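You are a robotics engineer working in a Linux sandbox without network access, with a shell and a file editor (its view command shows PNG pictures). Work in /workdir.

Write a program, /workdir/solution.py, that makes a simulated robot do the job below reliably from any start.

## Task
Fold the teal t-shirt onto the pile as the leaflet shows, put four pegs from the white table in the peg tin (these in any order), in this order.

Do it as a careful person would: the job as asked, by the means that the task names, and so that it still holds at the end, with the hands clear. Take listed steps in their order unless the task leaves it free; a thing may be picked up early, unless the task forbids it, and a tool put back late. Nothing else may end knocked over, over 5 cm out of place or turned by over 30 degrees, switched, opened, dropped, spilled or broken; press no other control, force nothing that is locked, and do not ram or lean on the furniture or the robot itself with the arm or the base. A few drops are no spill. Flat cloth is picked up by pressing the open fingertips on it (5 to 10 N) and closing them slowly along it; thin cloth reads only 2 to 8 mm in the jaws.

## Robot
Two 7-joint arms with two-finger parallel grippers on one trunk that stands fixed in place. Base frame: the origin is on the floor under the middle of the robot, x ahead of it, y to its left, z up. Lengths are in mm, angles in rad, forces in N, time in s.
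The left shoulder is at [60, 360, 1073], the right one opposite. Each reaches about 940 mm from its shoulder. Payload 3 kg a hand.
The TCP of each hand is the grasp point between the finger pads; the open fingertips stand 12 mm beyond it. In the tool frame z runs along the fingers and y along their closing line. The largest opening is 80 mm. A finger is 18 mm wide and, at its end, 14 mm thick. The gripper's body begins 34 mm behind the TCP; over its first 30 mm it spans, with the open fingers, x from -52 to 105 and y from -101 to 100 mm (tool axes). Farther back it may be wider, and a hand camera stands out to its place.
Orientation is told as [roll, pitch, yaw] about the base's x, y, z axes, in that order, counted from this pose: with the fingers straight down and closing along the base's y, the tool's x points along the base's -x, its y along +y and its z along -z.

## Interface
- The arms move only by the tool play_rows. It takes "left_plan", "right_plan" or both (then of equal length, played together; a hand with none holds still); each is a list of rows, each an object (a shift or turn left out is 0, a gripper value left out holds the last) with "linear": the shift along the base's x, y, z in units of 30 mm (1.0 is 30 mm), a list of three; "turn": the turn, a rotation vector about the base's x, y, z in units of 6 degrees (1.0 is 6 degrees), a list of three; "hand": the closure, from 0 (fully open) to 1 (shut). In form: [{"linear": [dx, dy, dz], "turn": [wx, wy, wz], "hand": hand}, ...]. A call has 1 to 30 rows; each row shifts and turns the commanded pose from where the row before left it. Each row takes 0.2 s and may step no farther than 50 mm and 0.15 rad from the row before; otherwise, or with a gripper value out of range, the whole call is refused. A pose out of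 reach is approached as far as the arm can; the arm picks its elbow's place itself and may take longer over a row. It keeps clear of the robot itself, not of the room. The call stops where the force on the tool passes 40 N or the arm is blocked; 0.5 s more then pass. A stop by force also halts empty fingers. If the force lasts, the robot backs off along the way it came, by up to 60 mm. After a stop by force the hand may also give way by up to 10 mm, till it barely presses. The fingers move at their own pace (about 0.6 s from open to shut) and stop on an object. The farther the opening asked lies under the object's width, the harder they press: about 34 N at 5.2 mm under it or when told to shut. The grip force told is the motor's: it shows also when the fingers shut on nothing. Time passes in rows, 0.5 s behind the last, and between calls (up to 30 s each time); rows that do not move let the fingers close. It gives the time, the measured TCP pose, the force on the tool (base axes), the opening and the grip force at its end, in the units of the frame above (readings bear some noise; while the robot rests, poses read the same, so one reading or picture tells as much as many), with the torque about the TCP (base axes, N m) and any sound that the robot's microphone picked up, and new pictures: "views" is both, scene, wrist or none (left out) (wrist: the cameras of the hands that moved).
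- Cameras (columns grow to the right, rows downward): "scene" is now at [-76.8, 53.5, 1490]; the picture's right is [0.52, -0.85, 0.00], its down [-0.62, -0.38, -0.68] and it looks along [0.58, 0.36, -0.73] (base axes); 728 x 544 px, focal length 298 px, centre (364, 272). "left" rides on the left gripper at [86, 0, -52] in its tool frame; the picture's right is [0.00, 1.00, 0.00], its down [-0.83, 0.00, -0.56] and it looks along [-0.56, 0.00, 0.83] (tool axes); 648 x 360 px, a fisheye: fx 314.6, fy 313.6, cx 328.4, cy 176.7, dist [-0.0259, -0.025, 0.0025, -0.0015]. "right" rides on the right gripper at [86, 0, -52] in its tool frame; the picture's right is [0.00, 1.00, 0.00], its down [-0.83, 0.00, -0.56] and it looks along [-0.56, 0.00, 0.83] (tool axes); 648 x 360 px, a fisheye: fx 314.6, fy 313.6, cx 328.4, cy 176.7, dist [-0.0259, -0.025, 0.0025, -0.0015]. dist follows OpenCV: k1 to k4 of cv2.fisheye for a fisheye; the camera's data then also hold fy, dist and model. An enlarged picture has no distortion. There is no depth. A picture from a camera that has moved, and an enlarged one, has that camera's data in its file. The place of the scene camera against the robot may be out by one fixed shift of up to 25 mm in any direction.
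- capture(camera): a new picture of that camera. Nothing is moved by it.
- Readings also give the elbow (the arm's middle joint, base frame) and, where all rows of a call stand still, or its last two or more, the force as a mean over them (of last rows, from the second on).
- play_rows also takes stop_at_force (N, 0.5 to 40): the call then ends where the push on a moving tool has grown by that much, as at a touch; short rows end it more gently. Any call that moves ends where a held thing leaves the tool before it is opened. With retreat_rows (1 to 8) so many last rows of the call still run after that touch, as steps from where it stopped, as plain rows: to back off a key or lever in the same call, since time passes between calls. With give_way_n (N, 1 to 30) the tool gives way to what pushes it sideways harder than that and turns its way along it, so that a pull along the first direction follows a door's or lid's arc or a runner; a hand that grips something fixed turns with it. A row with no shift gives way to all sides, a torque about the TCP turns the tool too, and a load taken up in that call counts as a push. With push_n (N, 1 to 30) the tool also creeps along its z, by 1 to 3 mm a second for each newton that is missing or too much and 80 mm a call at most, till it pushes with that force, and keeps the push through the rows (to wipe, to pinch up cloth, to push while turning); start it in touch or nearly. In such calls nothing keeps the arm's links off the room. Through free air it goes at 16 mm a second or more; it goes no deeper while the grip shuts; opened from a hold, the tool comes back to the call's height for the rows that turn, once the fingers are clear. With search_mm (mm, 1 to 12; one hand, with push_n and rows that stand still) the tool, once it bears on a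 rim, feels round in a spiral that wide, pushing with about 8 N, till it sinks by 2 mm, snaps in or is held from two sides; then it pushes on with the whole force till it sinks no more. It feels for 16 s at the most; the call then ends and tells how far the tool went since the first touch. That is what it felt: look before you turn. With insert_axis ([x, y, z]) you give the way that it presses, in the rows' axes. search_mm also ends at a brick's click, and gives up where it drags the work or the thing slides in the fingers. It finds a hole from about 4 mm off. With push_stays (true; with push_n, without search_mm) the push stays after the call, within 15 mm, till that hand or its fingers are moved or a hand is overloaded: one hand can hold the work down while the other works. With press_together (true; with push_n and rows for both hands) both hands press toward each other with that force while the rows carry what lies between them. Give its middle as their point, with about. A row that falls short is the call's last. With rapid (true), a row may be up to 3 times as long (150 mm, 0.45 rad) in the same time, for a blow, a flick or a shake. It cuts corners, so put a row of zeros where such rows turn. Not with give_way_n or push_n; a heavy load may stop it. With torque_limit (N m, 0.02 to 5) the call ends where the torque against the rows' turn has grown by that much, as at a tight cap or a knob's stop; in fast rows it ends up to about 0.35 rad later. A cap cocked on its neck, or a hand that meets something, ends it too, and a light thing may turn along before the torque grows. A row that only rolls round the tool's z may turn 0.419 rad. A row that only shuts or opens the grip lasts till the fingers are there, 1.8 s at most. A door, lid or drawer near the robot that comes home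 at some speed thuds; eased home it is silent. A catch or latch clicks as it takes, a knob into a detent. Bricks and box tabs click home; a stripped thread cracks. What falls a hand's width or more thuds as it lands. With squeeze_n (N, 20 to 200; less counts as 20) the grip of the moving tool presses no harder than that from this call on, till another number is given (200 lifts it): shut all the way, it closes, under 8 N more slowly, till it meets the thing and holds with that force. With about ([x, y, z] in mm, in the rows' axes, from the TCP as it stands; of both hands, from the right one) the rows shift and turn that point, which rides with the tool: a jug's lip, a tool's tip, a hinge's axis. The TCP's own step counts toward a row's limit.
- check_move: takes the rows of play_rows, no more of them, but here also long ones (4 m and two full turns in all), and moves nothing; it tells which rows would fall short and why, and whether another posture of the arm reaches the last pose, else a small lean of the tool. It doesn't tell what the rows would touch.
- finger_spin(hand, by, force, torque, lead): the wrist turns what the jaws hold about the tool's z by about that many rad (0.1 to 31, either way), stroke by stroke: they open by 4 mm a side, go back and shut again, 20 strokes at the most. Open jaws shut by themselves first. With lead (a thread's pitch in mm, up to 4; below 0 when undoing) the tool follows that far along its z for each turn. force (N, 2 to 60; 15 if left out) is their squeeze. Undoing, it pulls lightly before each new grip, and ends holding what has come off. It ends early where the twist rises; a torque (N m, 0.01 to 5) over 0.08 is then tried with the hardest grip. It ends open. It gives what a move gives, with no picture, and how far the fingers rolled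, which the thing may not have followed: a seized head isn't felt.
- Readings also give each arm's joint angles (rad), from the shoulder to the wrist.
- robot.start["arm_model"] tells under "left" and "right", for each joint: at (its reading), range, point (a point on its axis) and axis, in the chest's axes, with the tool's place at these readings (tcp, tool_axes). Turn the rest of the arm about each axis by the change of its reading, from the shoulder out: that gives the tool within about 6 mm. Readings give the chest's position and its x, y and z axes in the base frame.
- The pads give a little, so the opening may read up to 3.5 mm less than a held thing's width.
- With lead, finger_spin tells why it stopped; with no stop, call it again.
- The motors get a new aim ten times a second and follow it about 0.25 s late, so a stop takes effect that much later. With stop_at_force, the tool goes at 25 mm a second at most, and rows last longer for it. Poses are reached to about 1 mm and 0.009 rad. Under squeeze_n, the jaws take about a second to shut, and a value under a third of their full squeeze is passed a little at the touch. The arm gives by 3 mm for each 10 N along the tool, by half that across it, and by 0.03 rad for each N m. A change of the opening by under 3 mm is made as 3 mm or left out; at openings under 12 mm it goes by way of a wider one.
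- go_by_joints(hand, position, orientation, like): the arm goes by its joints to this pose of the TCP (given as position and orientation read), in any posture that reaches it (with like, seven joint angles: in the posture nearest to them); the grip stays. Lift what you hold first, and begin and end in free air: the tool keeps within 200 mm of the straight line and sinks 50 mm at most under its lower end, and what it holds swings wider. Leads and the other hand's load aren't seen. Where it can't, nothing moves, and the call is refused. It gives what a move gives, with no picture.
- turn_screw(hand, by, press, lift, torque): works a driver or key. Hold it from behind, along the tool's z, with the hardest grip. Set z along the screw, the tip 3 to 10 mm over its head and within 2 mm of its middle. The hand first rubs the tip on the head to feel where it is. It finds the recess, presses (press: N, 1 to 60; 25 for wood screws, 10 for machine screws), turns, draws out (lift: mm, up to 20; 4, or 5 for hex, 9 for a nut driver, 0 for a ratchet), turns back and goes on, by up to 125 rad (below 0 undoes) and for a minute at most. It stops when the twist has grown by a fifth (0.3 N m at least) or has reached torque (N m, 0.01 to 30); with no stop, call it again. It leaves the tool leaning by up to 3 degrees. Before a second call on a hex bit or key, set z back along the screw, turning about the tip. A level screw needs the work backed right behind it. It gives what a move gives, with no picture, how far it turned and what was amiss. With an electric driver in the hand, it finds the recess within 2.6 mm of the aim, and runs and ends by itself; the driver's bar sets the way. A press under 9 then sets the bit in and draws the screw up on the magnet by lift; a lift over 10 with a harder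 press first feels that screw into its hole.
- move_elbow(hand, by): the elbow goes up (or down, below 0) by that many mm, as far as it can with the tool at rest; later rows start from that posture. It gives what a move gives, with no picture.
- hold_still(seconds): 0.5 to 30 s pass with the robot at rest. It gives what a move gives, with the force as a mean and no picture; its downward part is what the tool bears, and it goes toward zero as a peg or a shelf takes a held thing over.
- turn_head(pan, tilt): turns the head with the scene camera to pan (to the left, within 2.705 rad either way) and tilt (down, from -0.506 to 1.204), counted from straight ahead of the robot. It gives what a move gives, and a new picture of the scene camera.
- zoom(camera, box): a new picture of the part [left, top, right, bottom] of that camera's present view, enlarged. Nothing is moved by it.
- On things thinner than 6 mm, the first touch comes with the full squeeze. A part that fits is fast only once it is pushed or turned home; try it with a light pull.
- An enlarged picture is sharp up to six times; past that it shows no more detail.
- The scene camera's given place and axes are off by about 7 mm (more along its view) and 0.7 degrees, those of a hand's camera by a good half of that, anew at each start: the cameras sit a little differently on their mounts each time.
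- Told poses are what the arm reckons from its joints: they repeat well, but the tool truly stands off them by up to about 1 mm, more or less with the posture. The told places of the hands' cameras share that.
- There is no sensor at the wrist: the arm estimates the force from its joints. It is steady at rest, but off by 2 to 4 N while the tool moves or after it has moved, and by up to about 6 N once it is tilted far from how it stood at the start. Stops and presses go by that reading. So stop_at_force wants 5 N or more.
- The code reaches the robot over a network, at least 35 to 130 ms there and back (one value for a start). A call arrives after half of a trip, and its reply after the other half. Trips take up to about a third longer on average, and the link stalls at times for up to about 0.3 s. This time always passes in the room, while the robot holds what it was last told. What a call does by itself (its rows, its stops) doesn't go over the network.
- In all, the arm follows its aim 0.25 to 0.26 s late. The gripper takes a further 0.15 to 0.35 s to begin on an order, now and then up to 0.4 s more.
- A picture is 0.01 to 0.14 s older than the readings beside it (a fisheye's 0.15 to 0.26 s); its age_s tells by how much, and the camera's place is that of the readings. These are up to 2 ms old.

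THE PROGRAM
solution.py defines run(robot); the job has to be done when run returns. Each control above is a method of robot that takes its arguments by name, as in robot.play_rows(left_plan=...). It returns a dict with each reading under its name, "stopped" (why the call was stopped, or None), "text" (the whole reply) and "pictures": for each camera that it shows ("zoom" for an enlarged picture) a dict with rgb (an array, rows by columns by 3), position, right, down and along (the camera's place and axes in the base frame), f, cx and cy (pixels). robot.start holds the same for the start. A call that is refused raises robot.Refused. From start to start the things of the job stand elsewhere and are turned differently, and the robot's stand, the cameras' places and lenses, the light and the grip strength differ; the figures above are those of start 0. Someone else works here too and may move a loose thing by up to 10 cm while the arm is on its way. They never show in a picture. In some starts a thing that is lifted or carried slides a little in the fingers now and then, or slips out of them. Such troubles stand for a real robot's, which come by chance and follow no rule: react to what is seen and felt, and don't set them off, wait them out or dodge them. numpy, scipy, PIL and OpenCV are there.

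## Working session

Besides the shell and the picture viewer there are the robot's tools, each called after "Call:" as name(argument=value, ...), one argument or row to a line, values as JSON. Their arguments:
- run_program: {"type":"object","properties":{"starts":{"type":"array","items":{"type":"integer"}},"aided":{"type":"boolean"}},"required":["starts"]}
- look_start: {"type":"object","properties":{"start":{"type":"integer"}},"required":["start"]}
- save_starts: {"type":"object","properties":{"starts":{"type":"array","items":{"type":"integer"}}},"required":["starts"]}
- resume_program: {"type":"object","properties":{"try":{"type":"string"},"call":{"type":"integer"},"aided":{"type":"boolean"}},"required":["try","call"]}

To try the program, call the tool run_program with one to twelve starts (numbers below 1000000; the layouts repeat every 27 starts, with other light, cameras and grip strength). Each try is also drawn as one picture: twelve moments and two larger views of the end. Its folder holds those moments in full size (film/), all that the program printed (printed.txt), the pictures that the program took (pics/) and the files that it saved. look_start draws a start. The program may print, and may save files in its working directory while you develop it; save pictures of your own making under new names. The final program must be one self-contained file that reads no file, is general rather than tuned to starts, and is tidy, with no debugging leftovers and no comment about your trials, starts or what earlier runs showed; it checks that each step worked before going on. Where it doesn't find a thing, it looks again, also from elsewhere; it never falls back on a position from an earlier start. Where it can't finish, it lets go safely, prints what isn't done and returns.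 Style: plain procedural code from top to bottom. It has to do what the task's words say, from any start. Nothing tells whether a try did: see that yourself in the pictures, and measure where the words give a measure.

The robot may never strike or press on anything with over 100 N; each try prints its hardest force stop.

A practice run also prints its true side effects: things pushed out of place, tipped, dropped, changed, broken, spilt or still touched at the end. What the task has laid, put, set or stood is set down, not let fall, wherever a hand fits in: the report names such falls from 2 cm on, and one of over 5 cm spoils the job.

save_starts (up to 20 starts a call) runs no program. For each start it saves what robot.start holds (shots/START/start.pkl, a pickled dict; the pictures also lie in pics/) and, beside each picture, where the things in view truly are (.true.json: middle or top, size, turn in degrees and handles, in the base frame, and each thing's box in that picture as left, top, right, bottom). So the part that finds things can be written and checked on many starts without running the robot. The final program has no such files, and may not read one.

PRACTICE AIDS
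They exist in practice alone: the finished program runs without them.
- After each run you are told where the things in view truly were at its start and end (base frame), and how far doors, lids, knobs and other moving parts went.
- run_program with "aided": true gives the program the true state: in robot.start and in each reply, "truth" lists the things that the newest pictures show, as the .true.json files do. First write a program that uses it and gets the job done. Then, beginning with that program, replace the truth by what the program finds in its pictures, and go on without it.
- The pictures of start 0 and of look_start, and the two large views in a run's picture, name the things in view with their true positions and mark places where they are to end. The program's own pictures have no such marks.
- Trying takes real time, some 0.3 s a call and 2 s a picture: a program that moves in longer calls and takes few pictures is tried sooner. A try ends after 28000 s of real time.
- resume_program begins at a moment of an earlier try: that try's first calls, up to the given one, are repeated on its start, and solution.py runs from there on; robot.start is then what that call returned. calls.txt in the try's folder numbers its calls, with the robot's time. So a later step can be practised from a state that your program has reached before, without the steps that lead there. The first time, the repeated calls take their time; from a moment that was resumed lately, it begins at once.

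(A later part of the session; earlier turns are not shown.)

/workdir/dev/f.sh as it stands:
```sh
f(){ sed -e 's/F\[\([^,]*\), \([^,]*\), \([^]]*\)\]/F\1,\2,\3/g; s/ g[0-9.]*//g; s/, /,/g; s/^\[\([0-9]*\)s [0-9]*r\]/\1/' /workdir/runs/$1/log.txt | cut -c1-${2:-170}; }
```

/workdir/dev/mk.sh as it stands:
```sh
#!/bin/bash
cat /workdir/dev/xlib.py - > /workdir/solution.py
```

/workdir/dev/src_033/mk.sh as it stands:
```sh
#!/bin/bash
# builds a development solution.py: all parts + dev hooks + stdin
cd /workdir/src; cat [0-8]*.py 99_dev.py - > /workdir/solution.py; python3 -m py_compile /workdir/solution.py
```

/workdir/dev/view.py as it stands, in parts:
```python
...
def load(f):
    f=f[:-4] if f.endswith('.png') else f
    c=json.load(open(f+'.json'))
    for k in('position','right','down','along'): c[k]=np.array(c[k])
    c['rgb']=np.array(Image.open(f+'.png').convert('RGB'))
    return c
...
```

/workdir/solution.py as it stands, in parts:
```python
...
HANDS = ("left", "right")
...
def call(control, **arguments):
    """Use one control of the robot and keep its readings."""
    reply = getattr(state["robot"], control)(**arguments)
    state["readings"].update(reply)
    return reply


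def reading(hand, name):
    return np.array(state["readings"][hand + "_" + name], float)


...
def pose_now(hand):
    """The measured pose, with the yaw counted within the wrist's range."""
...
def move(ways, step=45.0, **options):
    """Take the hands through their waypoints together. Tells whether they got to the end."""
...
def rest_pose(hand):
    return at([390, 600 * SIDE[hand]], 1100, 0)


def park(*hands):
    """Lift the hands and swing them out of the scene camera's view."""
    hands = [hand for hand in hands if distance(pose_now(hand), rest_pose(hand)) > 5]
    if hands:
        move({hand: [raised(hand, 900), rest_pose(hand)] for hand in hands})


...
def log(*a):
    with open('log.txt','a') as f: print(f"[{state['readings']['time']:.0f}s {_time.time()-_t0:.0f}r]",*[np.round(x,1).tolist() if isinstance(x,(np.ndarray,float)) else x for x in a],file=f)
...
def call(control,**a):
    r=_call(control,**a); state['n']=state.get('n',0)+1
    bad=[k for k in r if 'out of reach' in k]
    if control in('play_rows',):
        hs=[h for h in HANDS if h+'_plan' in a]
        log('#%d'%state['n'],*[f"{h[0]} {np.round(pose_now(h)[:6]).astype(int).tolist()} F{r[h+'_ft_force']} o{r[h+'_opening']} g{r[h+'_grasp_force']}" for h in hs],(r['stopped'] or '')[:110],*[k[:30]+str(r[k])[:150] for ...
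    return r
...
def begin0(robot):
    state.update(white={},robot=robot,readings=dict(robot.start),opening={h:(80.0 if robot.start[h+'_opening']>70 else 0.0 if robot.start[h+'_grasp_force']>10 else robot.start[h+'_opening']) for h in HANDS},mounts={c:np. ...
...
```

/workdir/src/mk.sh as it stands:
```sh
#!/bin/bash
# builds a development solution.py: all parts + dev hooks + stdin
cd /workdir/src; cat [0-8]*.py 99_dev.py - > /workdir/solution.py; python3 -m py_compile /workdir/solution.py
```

View /tmp/t.png

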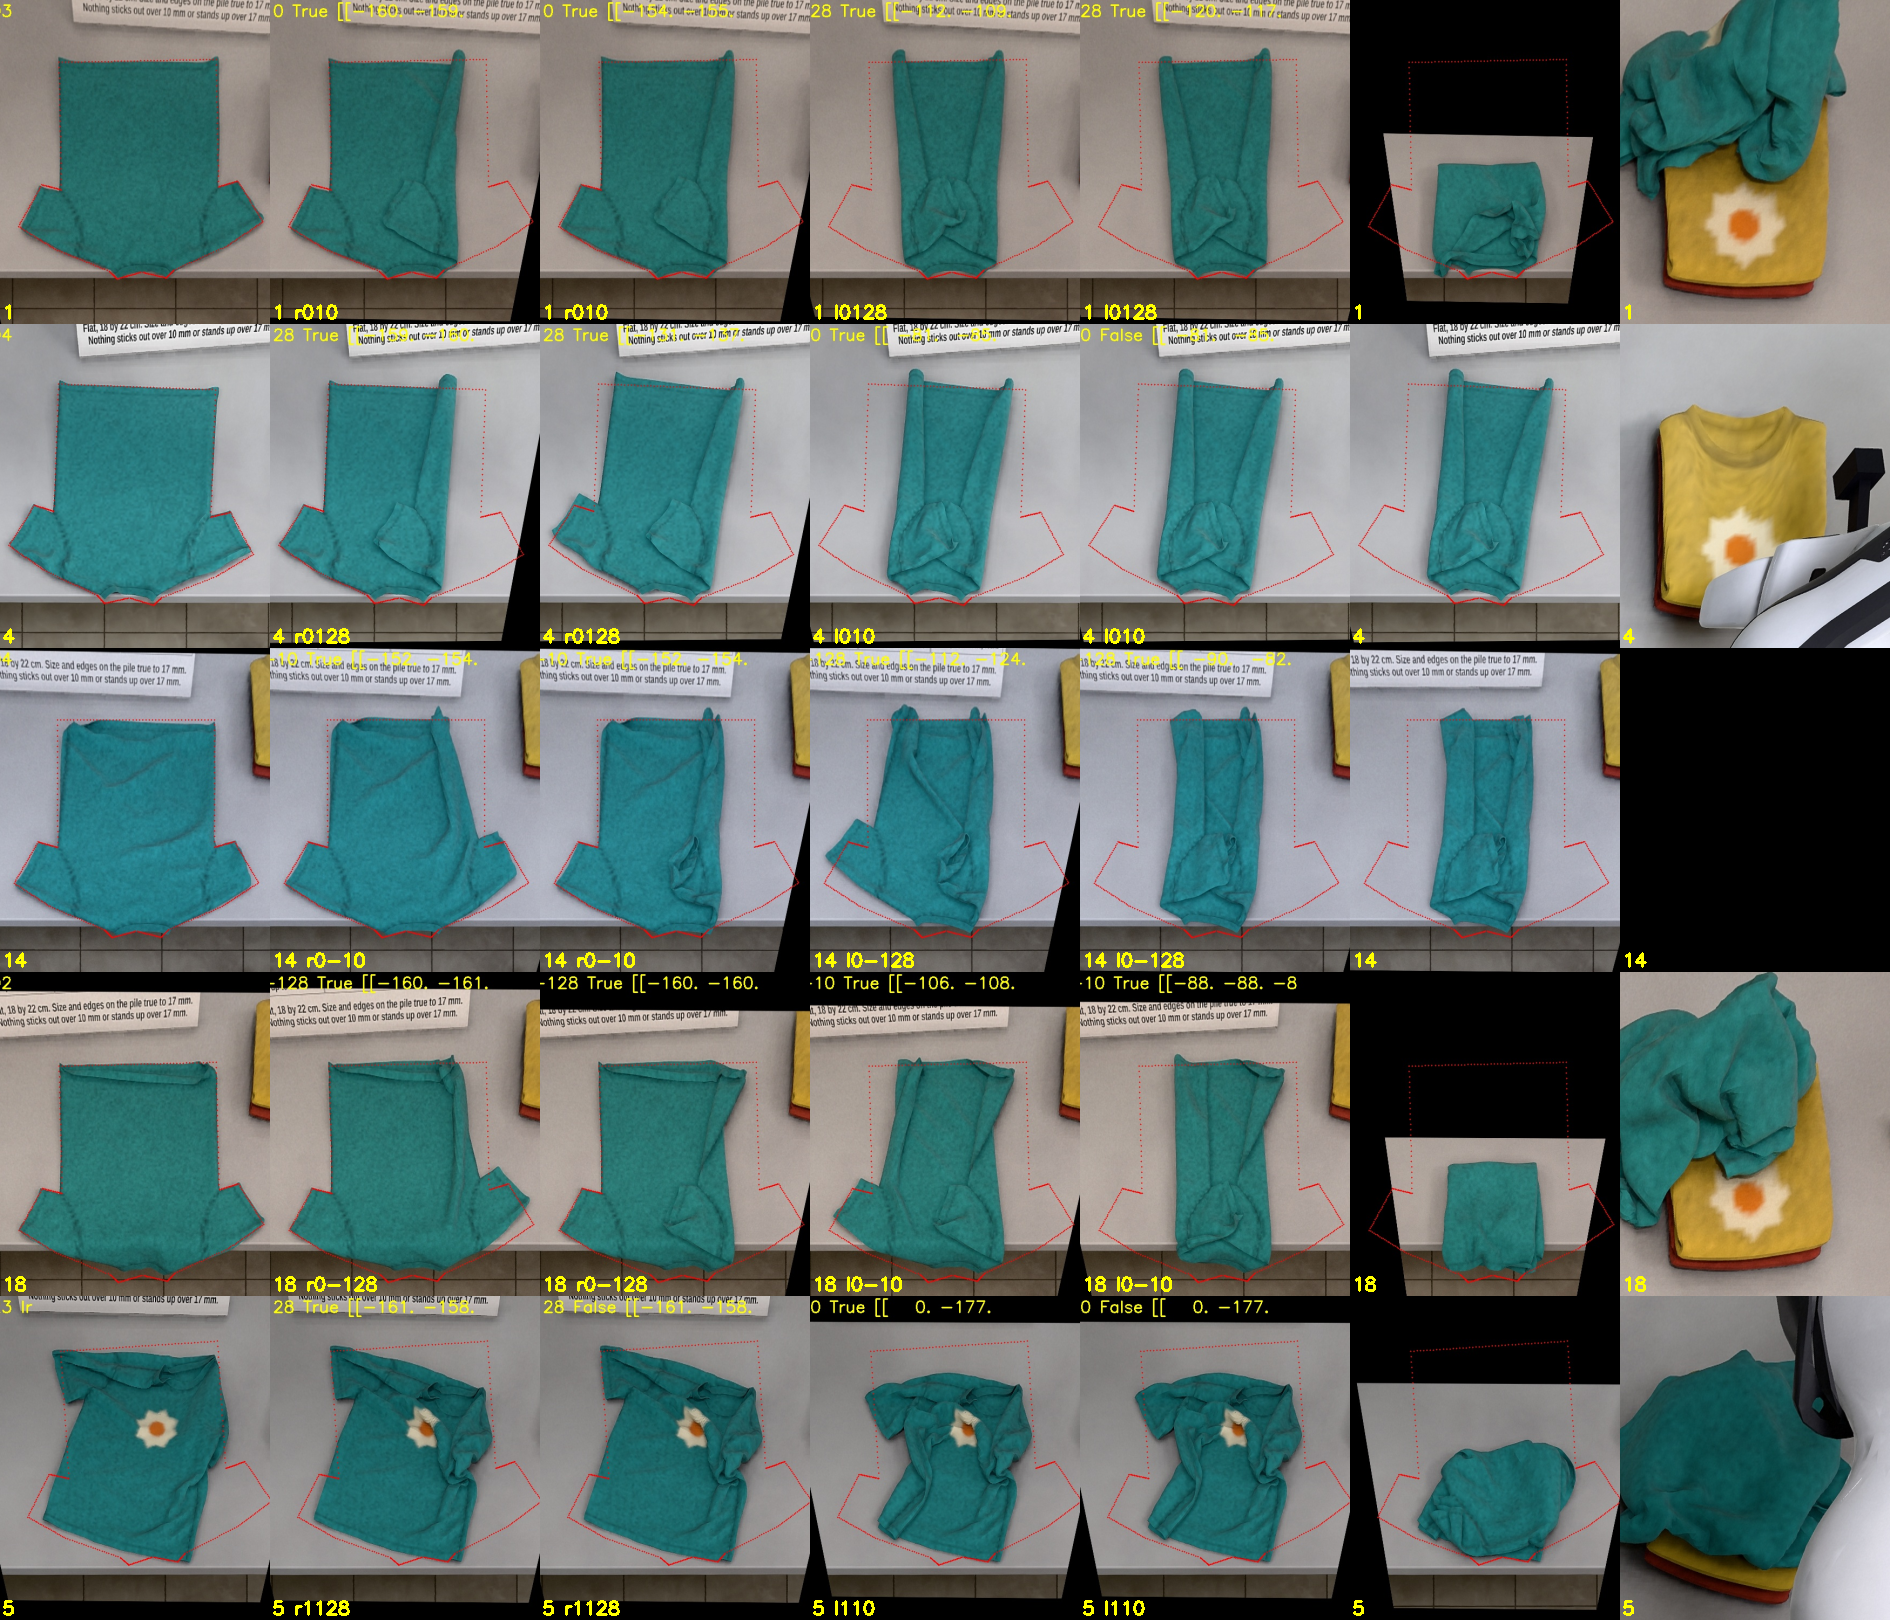

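View /tmp/t2.png

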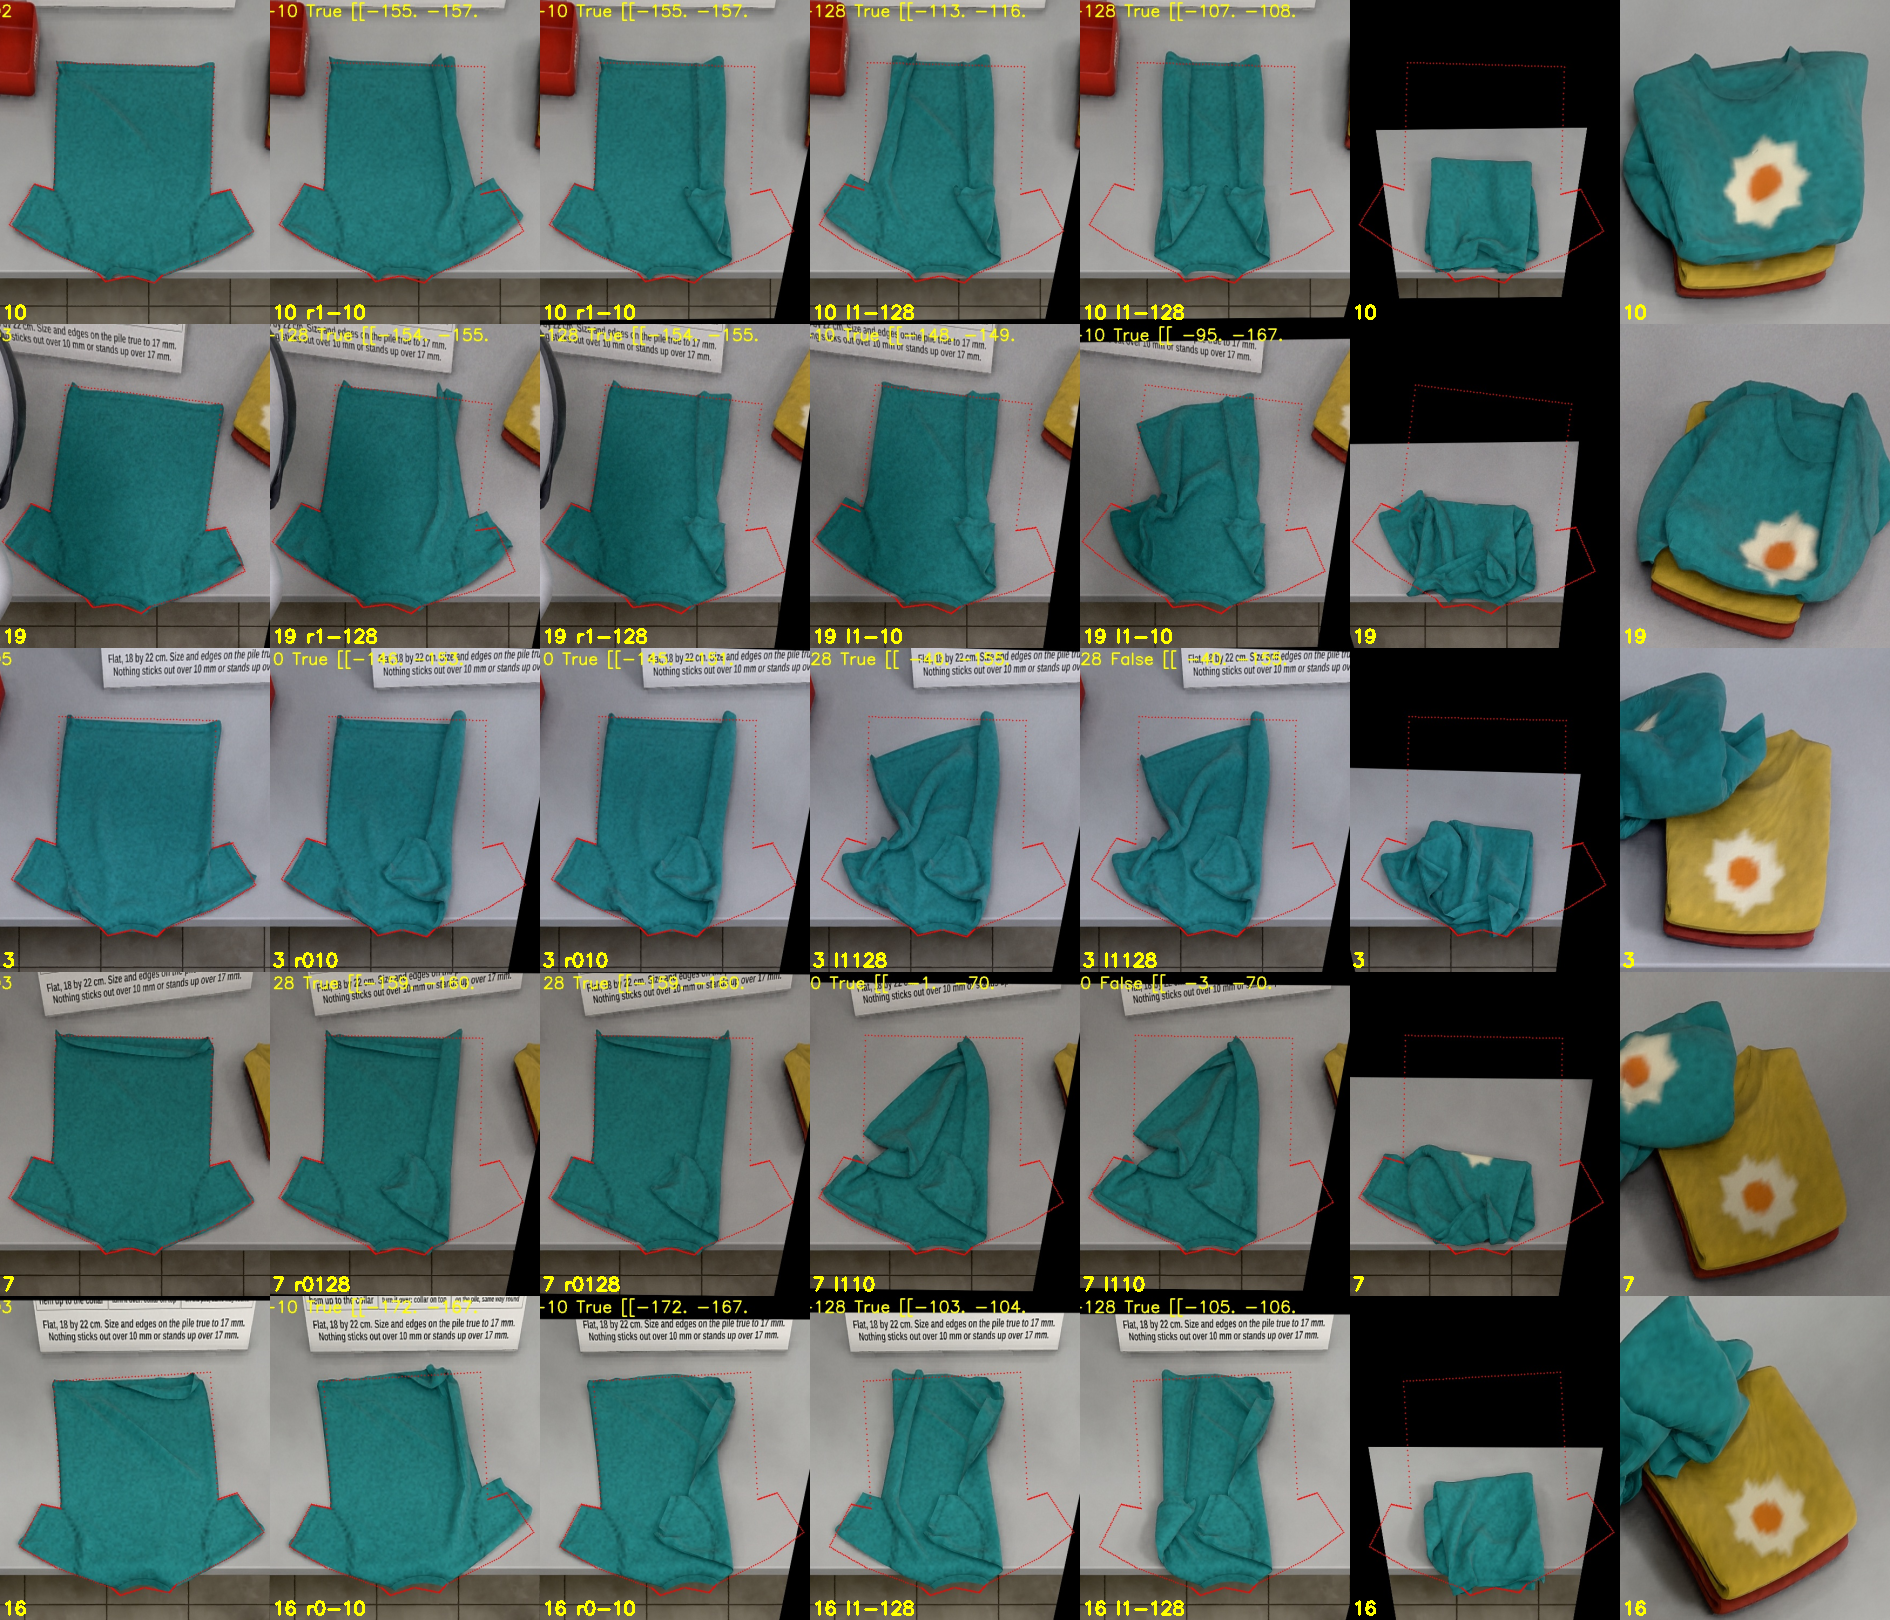

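```bash
cd /workdir/dev; . ./f.sh; for s in 1 18 10; do echo == $s; f 034_start$s 165 | sed -n '/DUMP sides/,/DUMP laid/p' | grep -v NOTE | grep -v -E "^[0-9]+ #[0-9]+ [lr] \[3(89|9.),-?(599|60.)"; done
```

```text
== 1
258 DUMP sides.pkl 166
264 #169 l [785,151,883,-89,0,-12] F-0.6,-0.8,-1.0 o25.9 r [789,-90,882,91,0,12] F-1.0,0.8,-1.2 o26.2 
267 #170 l [786,92,765,-89,0,-12] F-0.1,0.8,-0.5 o28.7 r [788,-32,766,91,0,12] F-1.5,1.3,0.0 o26.2 
269 #171 l [786,91,757,-89,0,-12] F0.9,-0.7,4.4 o27.6 r [789,-32,756,91,0,12] F-0.3,2.4,2.9 o26.2 
270 #172 l [786,91,756,-89,0,-12] F1.4,-1.2,3.7 o2.1 r [789,-32,756,91,0,12] F0.0,1.2,3.2 o1.8 
272 #173 l [786,93,766,-89,0,-12] F-1.6,1.1,-1.3 o1.8 r [788,-32,766,91,-1,12] F-1.3,1.2,-1.7 o1.8 
278 #174 l [393,79,790,-89,20,-12] F-1.2,-0.8,0.3 o1.8 r [395,-45,790,91,20,12] F-1.2,1.9,0.4 o1.8 
279 #175 l [394,79,790,-89,20,-12] F-0.5,-1.0,0.3 o33.9 r [396,-46,790,91,20,12] F-1.0,1.5,-0.6 o33.6 
281 #176 l [393,79,880,-89,20,-12] F-1.6,-0.1,0.2 o33.9 r [396,-46,880,91,20,12] F-0.4,0.8,-1.4 o33.6 
281 hem True
285 DUMP hem.pkl 179
285 dock (array([ 590.,-290.]),np.float64(-4.4565880955014245))
290 #183 r [782,-363,821,-10,0,0] F-1.2,0.1,-0.2 o79.8 
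293 #184 r [781,-364,756,-10,0,0] F-0.6,0.9,0.7 o79.8 
296 #185 r [706,-324,757,-5,0,0] F0.1,1.4,-1.0 o79.8 
298 #186 r [721,-325,900,-5,0,0] F-0.7,-0.2,-1.8 o79.8 
302 PILE 180 [576.9,-324.5] -2.0 []
306 #189 r [571,-447,821,88,0,0] F-1.3,0.5,-1.2 o79.8 
310 #190 r [572,-446,756,88,0,0] F-0.5,1.8,0.1 o79.8 
312 #191 r [579,-392,757,86,0,0] F-1.3,0.7,-1.0 o79.8 
314 #192 r [578,-407,899,85,0,0] F-0.9,1.0,-1.1 o79.8 
317 PILE 90 [578.5,-285.6] 1.0 []
317 slid True
317 DUMP dock.pkl 194
322 #197 l [576,141,881,-89,0,-12] F-0.3,1.3,-0.2 o33.9 r [580,-99,878,91,0,12] F-1.1,1.2,-0.8 o79.8 
323 #198 l [578,83,768,-89,0,-12] F0.7,-0.1,0.2 o33.9 r [581,-42,769,91,0,12] F-1.2,1.1,0.0 o34.6 
324 #199 l [579,83,761,-89,0,-12] F-2.7,1.9,11.8 o33.9 r [581,-42,761,91,0,12] F-2.1,-0.2,11.4 o34.6 
326 #200 l [580,82,761,-89,0,-12] F0.1,0.7,10.5 o2.1 r [582,-41,761,91,0,12] F-2.6,0.9,10.9 o2.8 
327 #201 l [576,83,765,-89,0,-12] F0.0,0.2,0.7 o1.8 r [579,-42,765,91,0,12] F-0.9,2.6,-0.4 o2.4 
333 #202 l [629,-113,1031,-89,11,-17] F-0.8,-1.5,-0.9 o1.8 r [635,-246,1032,91,7,12] F-1.0,1.6,-1.3 o2.4  left hand out of reach,approarow 22 (row 22: joint 1 at its
333 #203 l [628,-115,1031,-89,11,-17] F0.0,-3.9,-0.6 o1.8 r [644,-258,1027,91,7,12] F-1.7,5.9,0.1 o2.4  left hand out of reach,approarow 1 (row 1: joint 1 at its end
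335 #204 l [629,-114,1031,-89,11,-17] F-1.4,0.5,-0.2 o29.7 r [644,-260,1027,91,7,12] F-1.3,1.5,-0.3 o29.7 
336 #205 l [614,-122,1015,-89,13,-16] F-1.3,0.6,-2.3 o29.7 r [610,-276,995,91,10,12] F-0.7,0.9,0.7 o29.7  left hand out of reach,approarow 2 (row 2: joint 1 at its e
336 turn True
341 DUMP laid.pkl 207
== 18
289 DUMP sides.pkl 181
294 #184 l [731,92,880,-89,1,-12] F1.9,-1.7,-1.0 o25.9 r [735,-148,878,92,0,12] F-1.5,-0.3,0.0 o25.9 
296 #185 l [732,34,766,-89,0,-12] F1.4,-1.4,-0.5 o29.2 r [735,-90,767,92,0,12] F-0.8,-0.4,0.4 o28.8 
298 #186 l [732,34,758,-89,0,-12] F1.5,-0.2,7.6 o28.1 r [735,-89,757,91,-1,12] F-1.0,-2.3,4.9 o29.2 
303 #187 l [732,34,758,-89,0,-12] F1.3,-0.8,7.0 o2.9 r [735,-89,757,91,-1,12] F-0.9,-1.3,5.4 o2.2 
304 #188 l [730,35,764,-89,0,-12] F2.3,-1.0,-1.9 o2.5 r [733,-90,766,92,0,12] F-0.1,-1.8,-0.5 o2.2 
310 #189 l [332,46,790,-88,20,-12] F2.4,0.5,0.3 o2.5 r [335,-76,790,91,20,13] F-0.9,-1.1,0.0 o2.2 
312 #190 l [332,46,790,-88,20,-12] F2.0,0.5,0.5 o33.5 r [336,-77,789,91,20,13] F-2.2,-0.3,1.4 o34.2 
314 #191 l [332,47,880,-88,20,-12] F2.3,-0.3,-1.1 o33.5 r [335,-77,880,91,20,13] F0.1,-1.1,-1.0 o34.2 
314 hem True
317 DUMP hem.pkl 194
317 dock (array([ 610.,-300.]),np.float64(5.0))
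321 #198 r [498,-450,881,-9,0,0] F-0.8,-1.4,1.8 o79.6 
322 #200 r [501,-447,789,-12,0,0] F-0.8,-0.6,1.1 o39.6 
324 #201 r [499,-447,756,-12,0,0] F-1.4,-0.2,1.9 o39.6 
325 #202 r [500,-447,756,-12,0,0] F-0.4,-0.5,2.5 o15.5 
326 #203 r [499,-446,798,-12,0,0] F-0.2,-0.4,-0.3 o15.5 
328 #204 r [478,-536,798,-23,0,0] F-0.6,-1.5,0.7 o15.5 
330 #205 r [478,-537,756,-23,0,0] F0.0,-0.1,1.7 o15.5 
331 #206 r [478,-537,756,-23,0,0] F0.0,-0.2,1.7 o29.5 
332 #207 r [478,-536,829,-23,0,0] F0.2,-1.8,-2.2 o29.5 
341 #212 r [876,-331,820,176,10,0] F0.0,-1.1,1.0 o79.9 
344 #213 r [875,-330,761,176,10,0] F-1.3,-2.0,2.1 o79.9 
348 #214 r [731,-290,758,185,0,0] F1.2,-1.0,1.2 o79.9 
350 #215 r [746,-288,900,185,0,0] F1.2,-1.2,-0.5 o79.9 
356 PILE 180 [604.5,-313.7] 7.0 []
356 slid True
356 DUMP dock.pkl 217
360 #220 l [522,105,880,-89,0,-12] F1.1,-2.1,0.9 o33.5 r [527,-135,880,92,0,12] F0.2,-2.6,-0.7 o79.9 
361 #221 l [523,47,769,-88,0,-12] F1.4,-0.8,-1.4 o33.5 r [526,-77,768,91,0,12] F-0.2,-0.8,0.8 o34.6 
362 #222 l [523,46,761,-89,0,-12] F1.0,-1.3,11.7 o33.8 r [526,-77,760,92,0,12] F-0.7,-0.2,13.1 o34.6 
363 #223 l [524,45,761,-89,0,-12] F-0.6,-2.2,11.7 o3.2 r [526,-76,761,92,0,12] F-2.4,-1.8,13.1 o2.2 
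364 #224 l [522,47,765,-88,1,-12] F1.0,-3.4,0.7 o2.9 r [526,-78,766,91,0,12] F-1.5,-1.0,0.3 o2.2 
370 #225 l [618,-134,1032,-85,16,-20] F1.6,-3.4,-1.1 o2.9 r [633,-261,1031,95,5,13] F-2.6,-1.0,-1.3 o2.2  left hand out of reach,approarow 23 (row 23: joint 1 at its
370 #226 l [619,-134,1032,-85,16,-19] F2.9,-5.2,-2.2 o2.9 r [645,-272,1027,95,6,13] F-4.5,4.1,0.1 o2.2  left hand out of reach,approarow 1 (row 1: joint 1 at its end
372 #227 l [619,-134,1032,-85,16,-19] F2.1,-1.1,-1.4 o29.9 r [644,-273,1027,95,6,13] F-0.6,-1.3,0.5 o30.2 
373 #228 l [620,-133,1032,-85,16,-19] F1.8,-2.0,-1.6 o29.9 r [631,-285,1011,96,7,13] F-0.1,0.6,1.0 o30.2  left hand out of reach,approarow 1 (row 1: joint 1 at its e
373 turn True
378 #229 l [389,598,1100,0,0,0] F1.5,-0.4,-1.4 o29.9 r [389,-600,1099,0,0,0] F0.1,-0.9,-0.1 o30.2 
378 DUMP laid.pkl 230
== 10
294 DUMP sides.pkl 181
300 #184 l [798,86,881,-92,0,-12] F0.3,-1.4,-1.5 o25.5 r [792,-157,879,88,1,12] F1.2,-0.1,-0.3 o25.5 
304 #185 l [797,26,766,-92,2,-13] F-0.4,-0.9,-1.1 o28.6 r [795,-97,766,88,0,12] F0.4,-0.5,1.1 o28.6 
305 #186 l [798,26,759,-92,2,-13] F-0.9,-1.7,5.8 o28.6 r [794,-97,757,88,0,12] F-0.2,-1.1,4.6 o28.6 
306 #187 l [798,26,759,-91,2,-13] F0.3,-1.5,3.4 o2.1 r [794,-97,758,88,0,12] F0.2,-0.3,4.7 o2.9 
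307 #188 l [797,27,764,-92,2,-13] F-0.5,-0.9,-1.4 o2.1 r [794,-98,766,88,0,12] F0.4,-1.9,-0.8 o2.9 
315 #189 l [392,30,792,-92,20,-12] F-0.9,-0.7,-0.6 o2.1 r [387,-92,789,89,20,11] F1.6,-1.5,2.5 o2.6 
316 #190 l [392,30,792,-92,20,-12] F-0.8,-0.5,-0.8 o34.1 r [387,-92,789,88,20,11] F1.4,-1.4,2.3 o33.8 
318 #191 l [392,31,880,-92,20,-12] F-3.0,-1.0,-0.5 o34.1 r [388,-93,879,88,20,11] F1.3,-1.1,0.1 o33.8 
318 hem True
322 #192 l [390,598,1100,0,1,0] F-0.8,-0.6,-0.2 o34.1 r [390,-599,1101,0,0,0] F0.8,0.8,0.5 o33.8 
322 DUMP hem.pkl 194
322 dock (array([ 590.,-320.]),np.float64(5.0))
330 #198 r [869,-401,821,176,8,0] F0.0,-1.3,0.3 o80.1 
333 #199 r [867,-402,758,176,8,0] F0.7,-1.6,1.9 o80.1 
338 #200 r [708,-336,757,186,0,0] F2.3,-0.3,0.7 o80.1 
340 #201 r [723,-335,899,185,0,0] F-0.1,-0.8,-0.5 o80.1 
346 PILE 180 [584.2,-367.7] 7.0 [([585.0,-366.0,771.0],-83.0)]
350 #204 r [599,-488,821,97,0,0] F0.6,-1.9,1.2 o80.1 
353 #205 r [599,-489,757,97,0,0] F1.1,-0.1,2.0 o80.1 
355 #206 r [600,-421,758,95,0,0] F0.6,-1.4,0.0 o80.1 
357 #207 r [600,-436,900,95,0,0] F1.0,-0.9,0.1 o80.1 
361 PILE 90 [582.1,-317.9] 9.0 []
361 slid True
361 DUMP dock.pkl 209
367 #212 l [591,86,881,-92,0,-12] F0.0,0.7,-0.8 o34.1 r [584,-153,879,88,1,12] F-0.2,-1.1,1.1 o80.1 
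369 #213 l [590,29,768,-92,0,-12] F-0.5,-0.7,-0.3 o34.1 r [585,-96,769,89,0,12] F1.7,0.0,1.2 o34.3 
370 #214 l [590,29,761,-92,0,-12] F-1.5,-0.8,9.6 o34.3 r [586,-96,760,89,0,12] F-0.4,-1.1,10.4 o34.3 
372 #215 l [591,28,761,-91,0,-12] F-0.6,-2.1,8.7 o1.8 r [587,-96,761,89,1,12] F0.1,0.1,11.0 o3.1 
372 #216 l [588,29,765,-91,0,-12] F-0.5,-1.9,-1.0 o1.8 r [584,-95,766,89,0,12] F1.9,0.0,0.8 o2.9 
379 #217 l [696,-235,1033,-81,20,-18] F-1.0,0.6,-0.3 o1.8 r [715,-360,1032,99,8,14] F1.0,0.1,0.9 o2.6 
386 #218 l [477,-271,818,-81,27,-8] F-1.4,0.2,0.3 o1.8 r [496,-395,818,99,22,16] F0.9,-0.3,1.2 o2.6 
387 #219 l [477,-271,818,-81,27,-8] F-1.6,0.4,0.3 o29.9 r [496,-395,818,99,22,16] F0.5,-0.5,1.3 o29.6 
389 #220 l [440,-220,911,-81,27,-8] F-2.8,1.4,0.6 o29.9 r [477,-457,912,99,23,16] F0.3,0.4,-0.6 o29.6 
389 turn True
394 DUMP laid.pkl 222
```

```bash
cd /workdir/dev; python3 - <<'E'
import pickle,numpy as np
s=pickle.load(open('/workdir/shots/1/start.pkl','rb'))
m=s['arm_model']
for h in m:
    print(h); 
    for k,v in (m[h].items() if isinstance(m[h],dict) else enumerate(m[h])): print('  ',k,v)
E
grep -h "out of reach" ../runs/034_start*/log.txt | sed 's/.*\(left\|right\) hand out/\1/' | cut -c1-220 | sort | uniq -c | sort -rn | head -30; grep -c "out of reach" ../runs/034_start*/log.txt
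```

```text
left
   at [0.09861, -0.1227, 0.09704, 2.23559, 0.01379, 1.0273, 0.18623]
   range [[-2.86234, 2.86234], [-1.72788, 1.72788], [-2.86234, 2.86234], [0.10472, 3.03687], [-2.86234, 2.86234], [-0.57596, 3.12414], [-3.64774, 2.07694]]
   point [[60.0, 360.0, 0.0], [60.0, 360.0, 0.0], [21.5, 363.8, 313.6], [101.9, 347.8, 323.7], [466.5, 277.4, 196.0], [466.5, 277.4, 196.0], [553.1, 261.0, 89.0]]
   axis [[0.0, 0.0, -1.0], [0.0985, 0.9951, 0.0], [0.1217, -0.012, -0.9925], [0.1936, 0.981, 0.0118], [-0.8412, 0.1598, 0.5165], [0.1867, 0.9824, 0.0001], [-0.0007, 0.0, 1.0]]
   slides [False, False, False, False, False, False, False]
   tcp [553.1, 261.0, -11.0]
   tool_axes [[-1.0, 0.0016, -0.0007], [0.0016, 1.0, 0.0], [0.0007, 0.0, -1.0]]
right
   at [0.18029, -0.06213, 0.08465, 2.22582, 0.00733, 0.97826, 0.26389]
   range [[-2.86234, 2.86234], [-1.72788, 1.72788], [-2.86234, 2.86234], [0.10472, 3.03687], [-2.86234, 2.86234], [-0.57596, 3.12414], [-3.64774, 2.07694]]
   point [[60.0, -360.0, 0.0], [60.0, -360.0, 0.0], [40.7, -363.5, 315.4], [120.2, -341.9, 320.5], [472.2, -247.3, 174.3], [472.2, -247.3, 174.3], [557.2, -224.6, 67.2]]
   axis [[0.0, 0.0, 1.0], [-0.1793, 0.9838, 0.0], [-0.061, -0.0111, 0.9981], [-0.2616, 0.9652, -0.0052], [0.8011, 0.2141, -0.5589], [-0.2577, 0.9662, 0.0008], [-0.0007, 0.0006, -1.0]]
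   slides [False, False, False, False, False, False, False]
   tcp [557.1, -224.5, -32.8]
   tool_axes [[-1.0, 0.0033, 0.0007], [0.0033, 1.0, 0.0006], [-0.0007, 0.0006, -1.0]]
      5 right of reach, approrow 1 (row 1: joint 3, 4, 6 at its end (1 is at the shoulder); short by 12.0 mm and 0.0 rad)
      4 left of reach, approarow 1 (row 1: joint 1 at its end (1 is at the shoulder); short by 18.0 mm and 0.017 rad)
      3 right of reach, approrow 1 (row 1: joint 3, 4, 6 at its end (1 is at the shoulder); short by 42.0 mm and 0.0 rad)
      2 right of reach, approrow 1 (row 1: joint 3, 4, 6 at its end (1 is at the shoulder); short by 43.0 mm and 0.0 rad)
      2 right of reach, approrow 1 (row 1: joint 3, 4, 6 at its end (1 is at the shoulder); short by 40.0 mm and 0.0 rad)
      2 right of reach, approrow 1 (row 1: joint 3, 4, 6 at its end (1 is at the shoulder); short by 39.0 mm and 0.0 rad)
      2 right of reach, approrow 1 (row 1: joint 3, 4, 6 at its end (1 is at the shoulder); short by 29.0 mm and 0.0 rad)
      2 right of reach, approrow 1 (row 1: joint 3, 4, 6 at its end (1 is at the shoulder); short by 27.0 mm and 0.0 rad)
      2 right of reach, approrow 1 (row 1: joint 3, 4, 6 at its end (1 is at the shoulder); short by 26.0 mm and 0.07 rad)
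      2 right of reach, approrow 1 (row 1: joint 3, 4, 6 at its end (1 is at the shoulder); short by 24.0 mm and 0.087 rad)
      2 left of reach, approarow 4 (row 4: joint 1, 2 at its end (1 is at the shoulder); short by 6.0 mm and 0.0 rad)
      2 left of reach, approarow 1 (row 1: joint 1 at its end (1 is at the shoulder); short by 23.0 mm and 0.017 rad)
      2 left of reach, approarow 1 (row 1: joint 1 at its end (1 is at the shoulder); short by 11.0 mm and 0.0 rad)
      1 right of reach, approrow 2 (row 2: joint 4, 6, 7 at its end (1 is at the shoulder); short by 13.0 mm and 0.052 rad)
      1 right of reach, approrow 12 (row 12: the arm would meet the other arm; short by 40.0 mm and 0.14 rad)
      1 right of reach, approrow 1 (row 1: joint 4, 6 at its end (1 is at the shoulder); short by 6.0 mm and 0.0 rad)
      1 right of reach, approrow 1 (row 1: joint 3, 4, 6 at its end (1 is at the shoulder); short by 26.0 mm and 0.087 rad)
      1 right of reach, approrow 1 (row 1: joint 3, 4, 6 at its end (1 is at the shoulder); short by 25.0 mm and 0.087 rad)
      1 right of reach, approrow 1 (row 1: joint 3, 4, 6 at its end (1 is at the shoulder); short by 11.0 mm and 0.0 rad)
      1 left of reach, approarow 7 (row 7: joint 1, 2 at its end (1 is at the shoulder); short by 6.0 mm and 0.0 rad)
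      1 left of reach, approarow 4 (row 4: joint 1, 2 at its end (1 is at the shoulder); short by 10.0 mm and 0.0 rad)
      1 left of reach, approarow 3 (row 3: joint 1, 2 at its end (1 is at the shoulder); short by 7.0 mm and 0.0 rad)
      1 left of reach, approarow 3 (row 3: joint 1, 2 at its end (1 is at the shoulder); short by 6.0 mm and 0.0 rad)
      1 left of reach, approarow 3 (row 3: joint 1 at its end (1 is at the shoulder); short by 30.0 mm and 0.0 rad)
      1 left of reach, approarow 3 (row 3: joint 1 at its end (1 is at the shoulder); short by 22.0 mm and 0.0 rad)
      1 left of reach, approarow 25 (row 25: joint 1 at its end (1 is at the shoulder); short by 12.0 mm and 0.017 rad)
      1 left of reach, approarow 23 (row 23: joint 1 at its end (1 is at the shoulder); short by 4.0 mm and 0.0 rad)
      1 left of reach, approarow 23 (row 23: joint 1 at its end (1 is at the shoulder); short by 3.0 mm and 0.0 rad)
      1 left of reach, approarow 23 (row 23: joint 1 at its end (1 is at the shoulder); short by 24.0 mm and 0.017 rad)
      1 left of reach, approarow 22 (row 22: joint 1 at its end (1 is at the shoulder); short by 8.0 mm and 0.0 rad)
../runs/034_start1/log.txt:3
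../runs/034_start10/log.txt:0
../runs/034_start14/log.txt:9
../runs/034_start16/log.txt:3
../runs/034_start17/log.txt:1
../runs/034_start18/log.txt:3
../runs/034_start19/log.txt:0
../runs/034_start2/log.txt:0
../runs/034_start3/log.txt:3
../runs/034_start4/log.txt:36
../runs/034_start5/log.txt:0
../runs/034_start7/log.txt:3
```

```bash
cd /workdir/src; sed -n '/^def run/,$p' ../solution.py > /tmp/run_full.py; python3 - <<'E'
import re
L=open('/workdir/runs/034_start1/log.txt').read().split('\n')
seq=[]
for l in L:
    if '#' not in l: continue
    d={}
    for h,p in re.findall(r' ([lr]) (\[[-\d, ]+\])',l): d['left' if h=='l' else 'right']=eval(p)
    seq.append(d)
    if '#201 ' in l: break
open('/tmp/seq.py','w').write('SEQ=%r\n'%seq+'''
def J(tag): log(tag,*[(reading(h,'joint angles')*57.3).round().astype(int).tolist() for h in HANDS])
def run(robot):
    begin0(robot); J('start'); last=None
    for i,d in enumerate(SEQ):
        w={h:[np.array(p[:2]+[max(p[2],830)]+p[3:]+[80.])] for h,p in d.items()}
        if all(np.abs(pose_now(h)[:6]-w[h][0][:6]).max()<5 for h in w): continue
        move(w); J('J%d'%i)
    park(*HANDS); J('parked')
    for h in HANDS:
        like=[-0.6,-0.5,0,2.5,0,1.0,-0.6] if h=='left' else [-0.6,-0.5,0,2.5,0,1.0,-0.6]
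        try:
            r=call('go_by_joints',hand=h,position=rest_pose(h)[:3].tolist(),orientation=[0,0,0],like=like); log(r['text'][:200])
        except Exception as e: log('refused',e)
        J('reset')
''')
E
./mk.sh < /tmp/seq.py
```

```text
(no output)
```

Call:
run_program(
  starts=[1],
  aided=true,
)

```text
start 1: the program ran to its end; ended at 196 s after 81 calls; force stops 0; side effects: none; picture: runs/035_start1/film.png
truly, at the start (base frame, mm): teal t-shirt middle [620.0, 13.0, 763.0], its own corners (two of the hem, then the upper outer ends) [[590.0, 12.0, 750.0], [579.0, -6.0, 741.0], [659.0, -44.0, 741.0], [537.0, 77.0, 741.0]], the middle of its top edge [673.0, 47.0, 742.0], 22% lying open; peg middle [526.0, 206.0, 748.0], turned -7.0 degrees; peg tin inside top [945.0, 468.0, 744.0], turned -127.0 degrees; peg middle [642.0, 486.0, 748.0], turned 3.0 degrees; peg middle [484.0, -655.0, 748.0], turned 176.0 degrees; peg middle [587.0, -147.0, 748.0], turned -152.0 degrees; folded yellow t-shirt middle [645.0, -339.0, 771.0], turned -101.0 degrees; folded red t-shirt middle [641.0, -351.0, 750.0], turned -103.0 degrees
truly, at the end (base frame, mm): teal t-shirt middle [620.0, 13.0, 763.0], its own corners (two of the hem, then the upper outer ends) [[590.0, 12.0, 750.0], [579.0, -6.0, 741.0], [659.0, -44.0, 741.0], [537.0, 77.0, 741.0]], the middle of its top edge [673.0, 47.0, 742.0], 22% lying open; peg middle [526.0, 206.0, 748.0], turned -7.0 degrees; peg tin inside top [945.0, 468.0, 744.0], turned -127.0 degrees; peg middle [642.0, 486.0, 748.0], turned 3.0 degrees; peg middle [484.0, -655.0, 748.0], turned 176.0 degrees; peg middle [587.0, -147.0, 748.0], turned -152.0 degrees
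```

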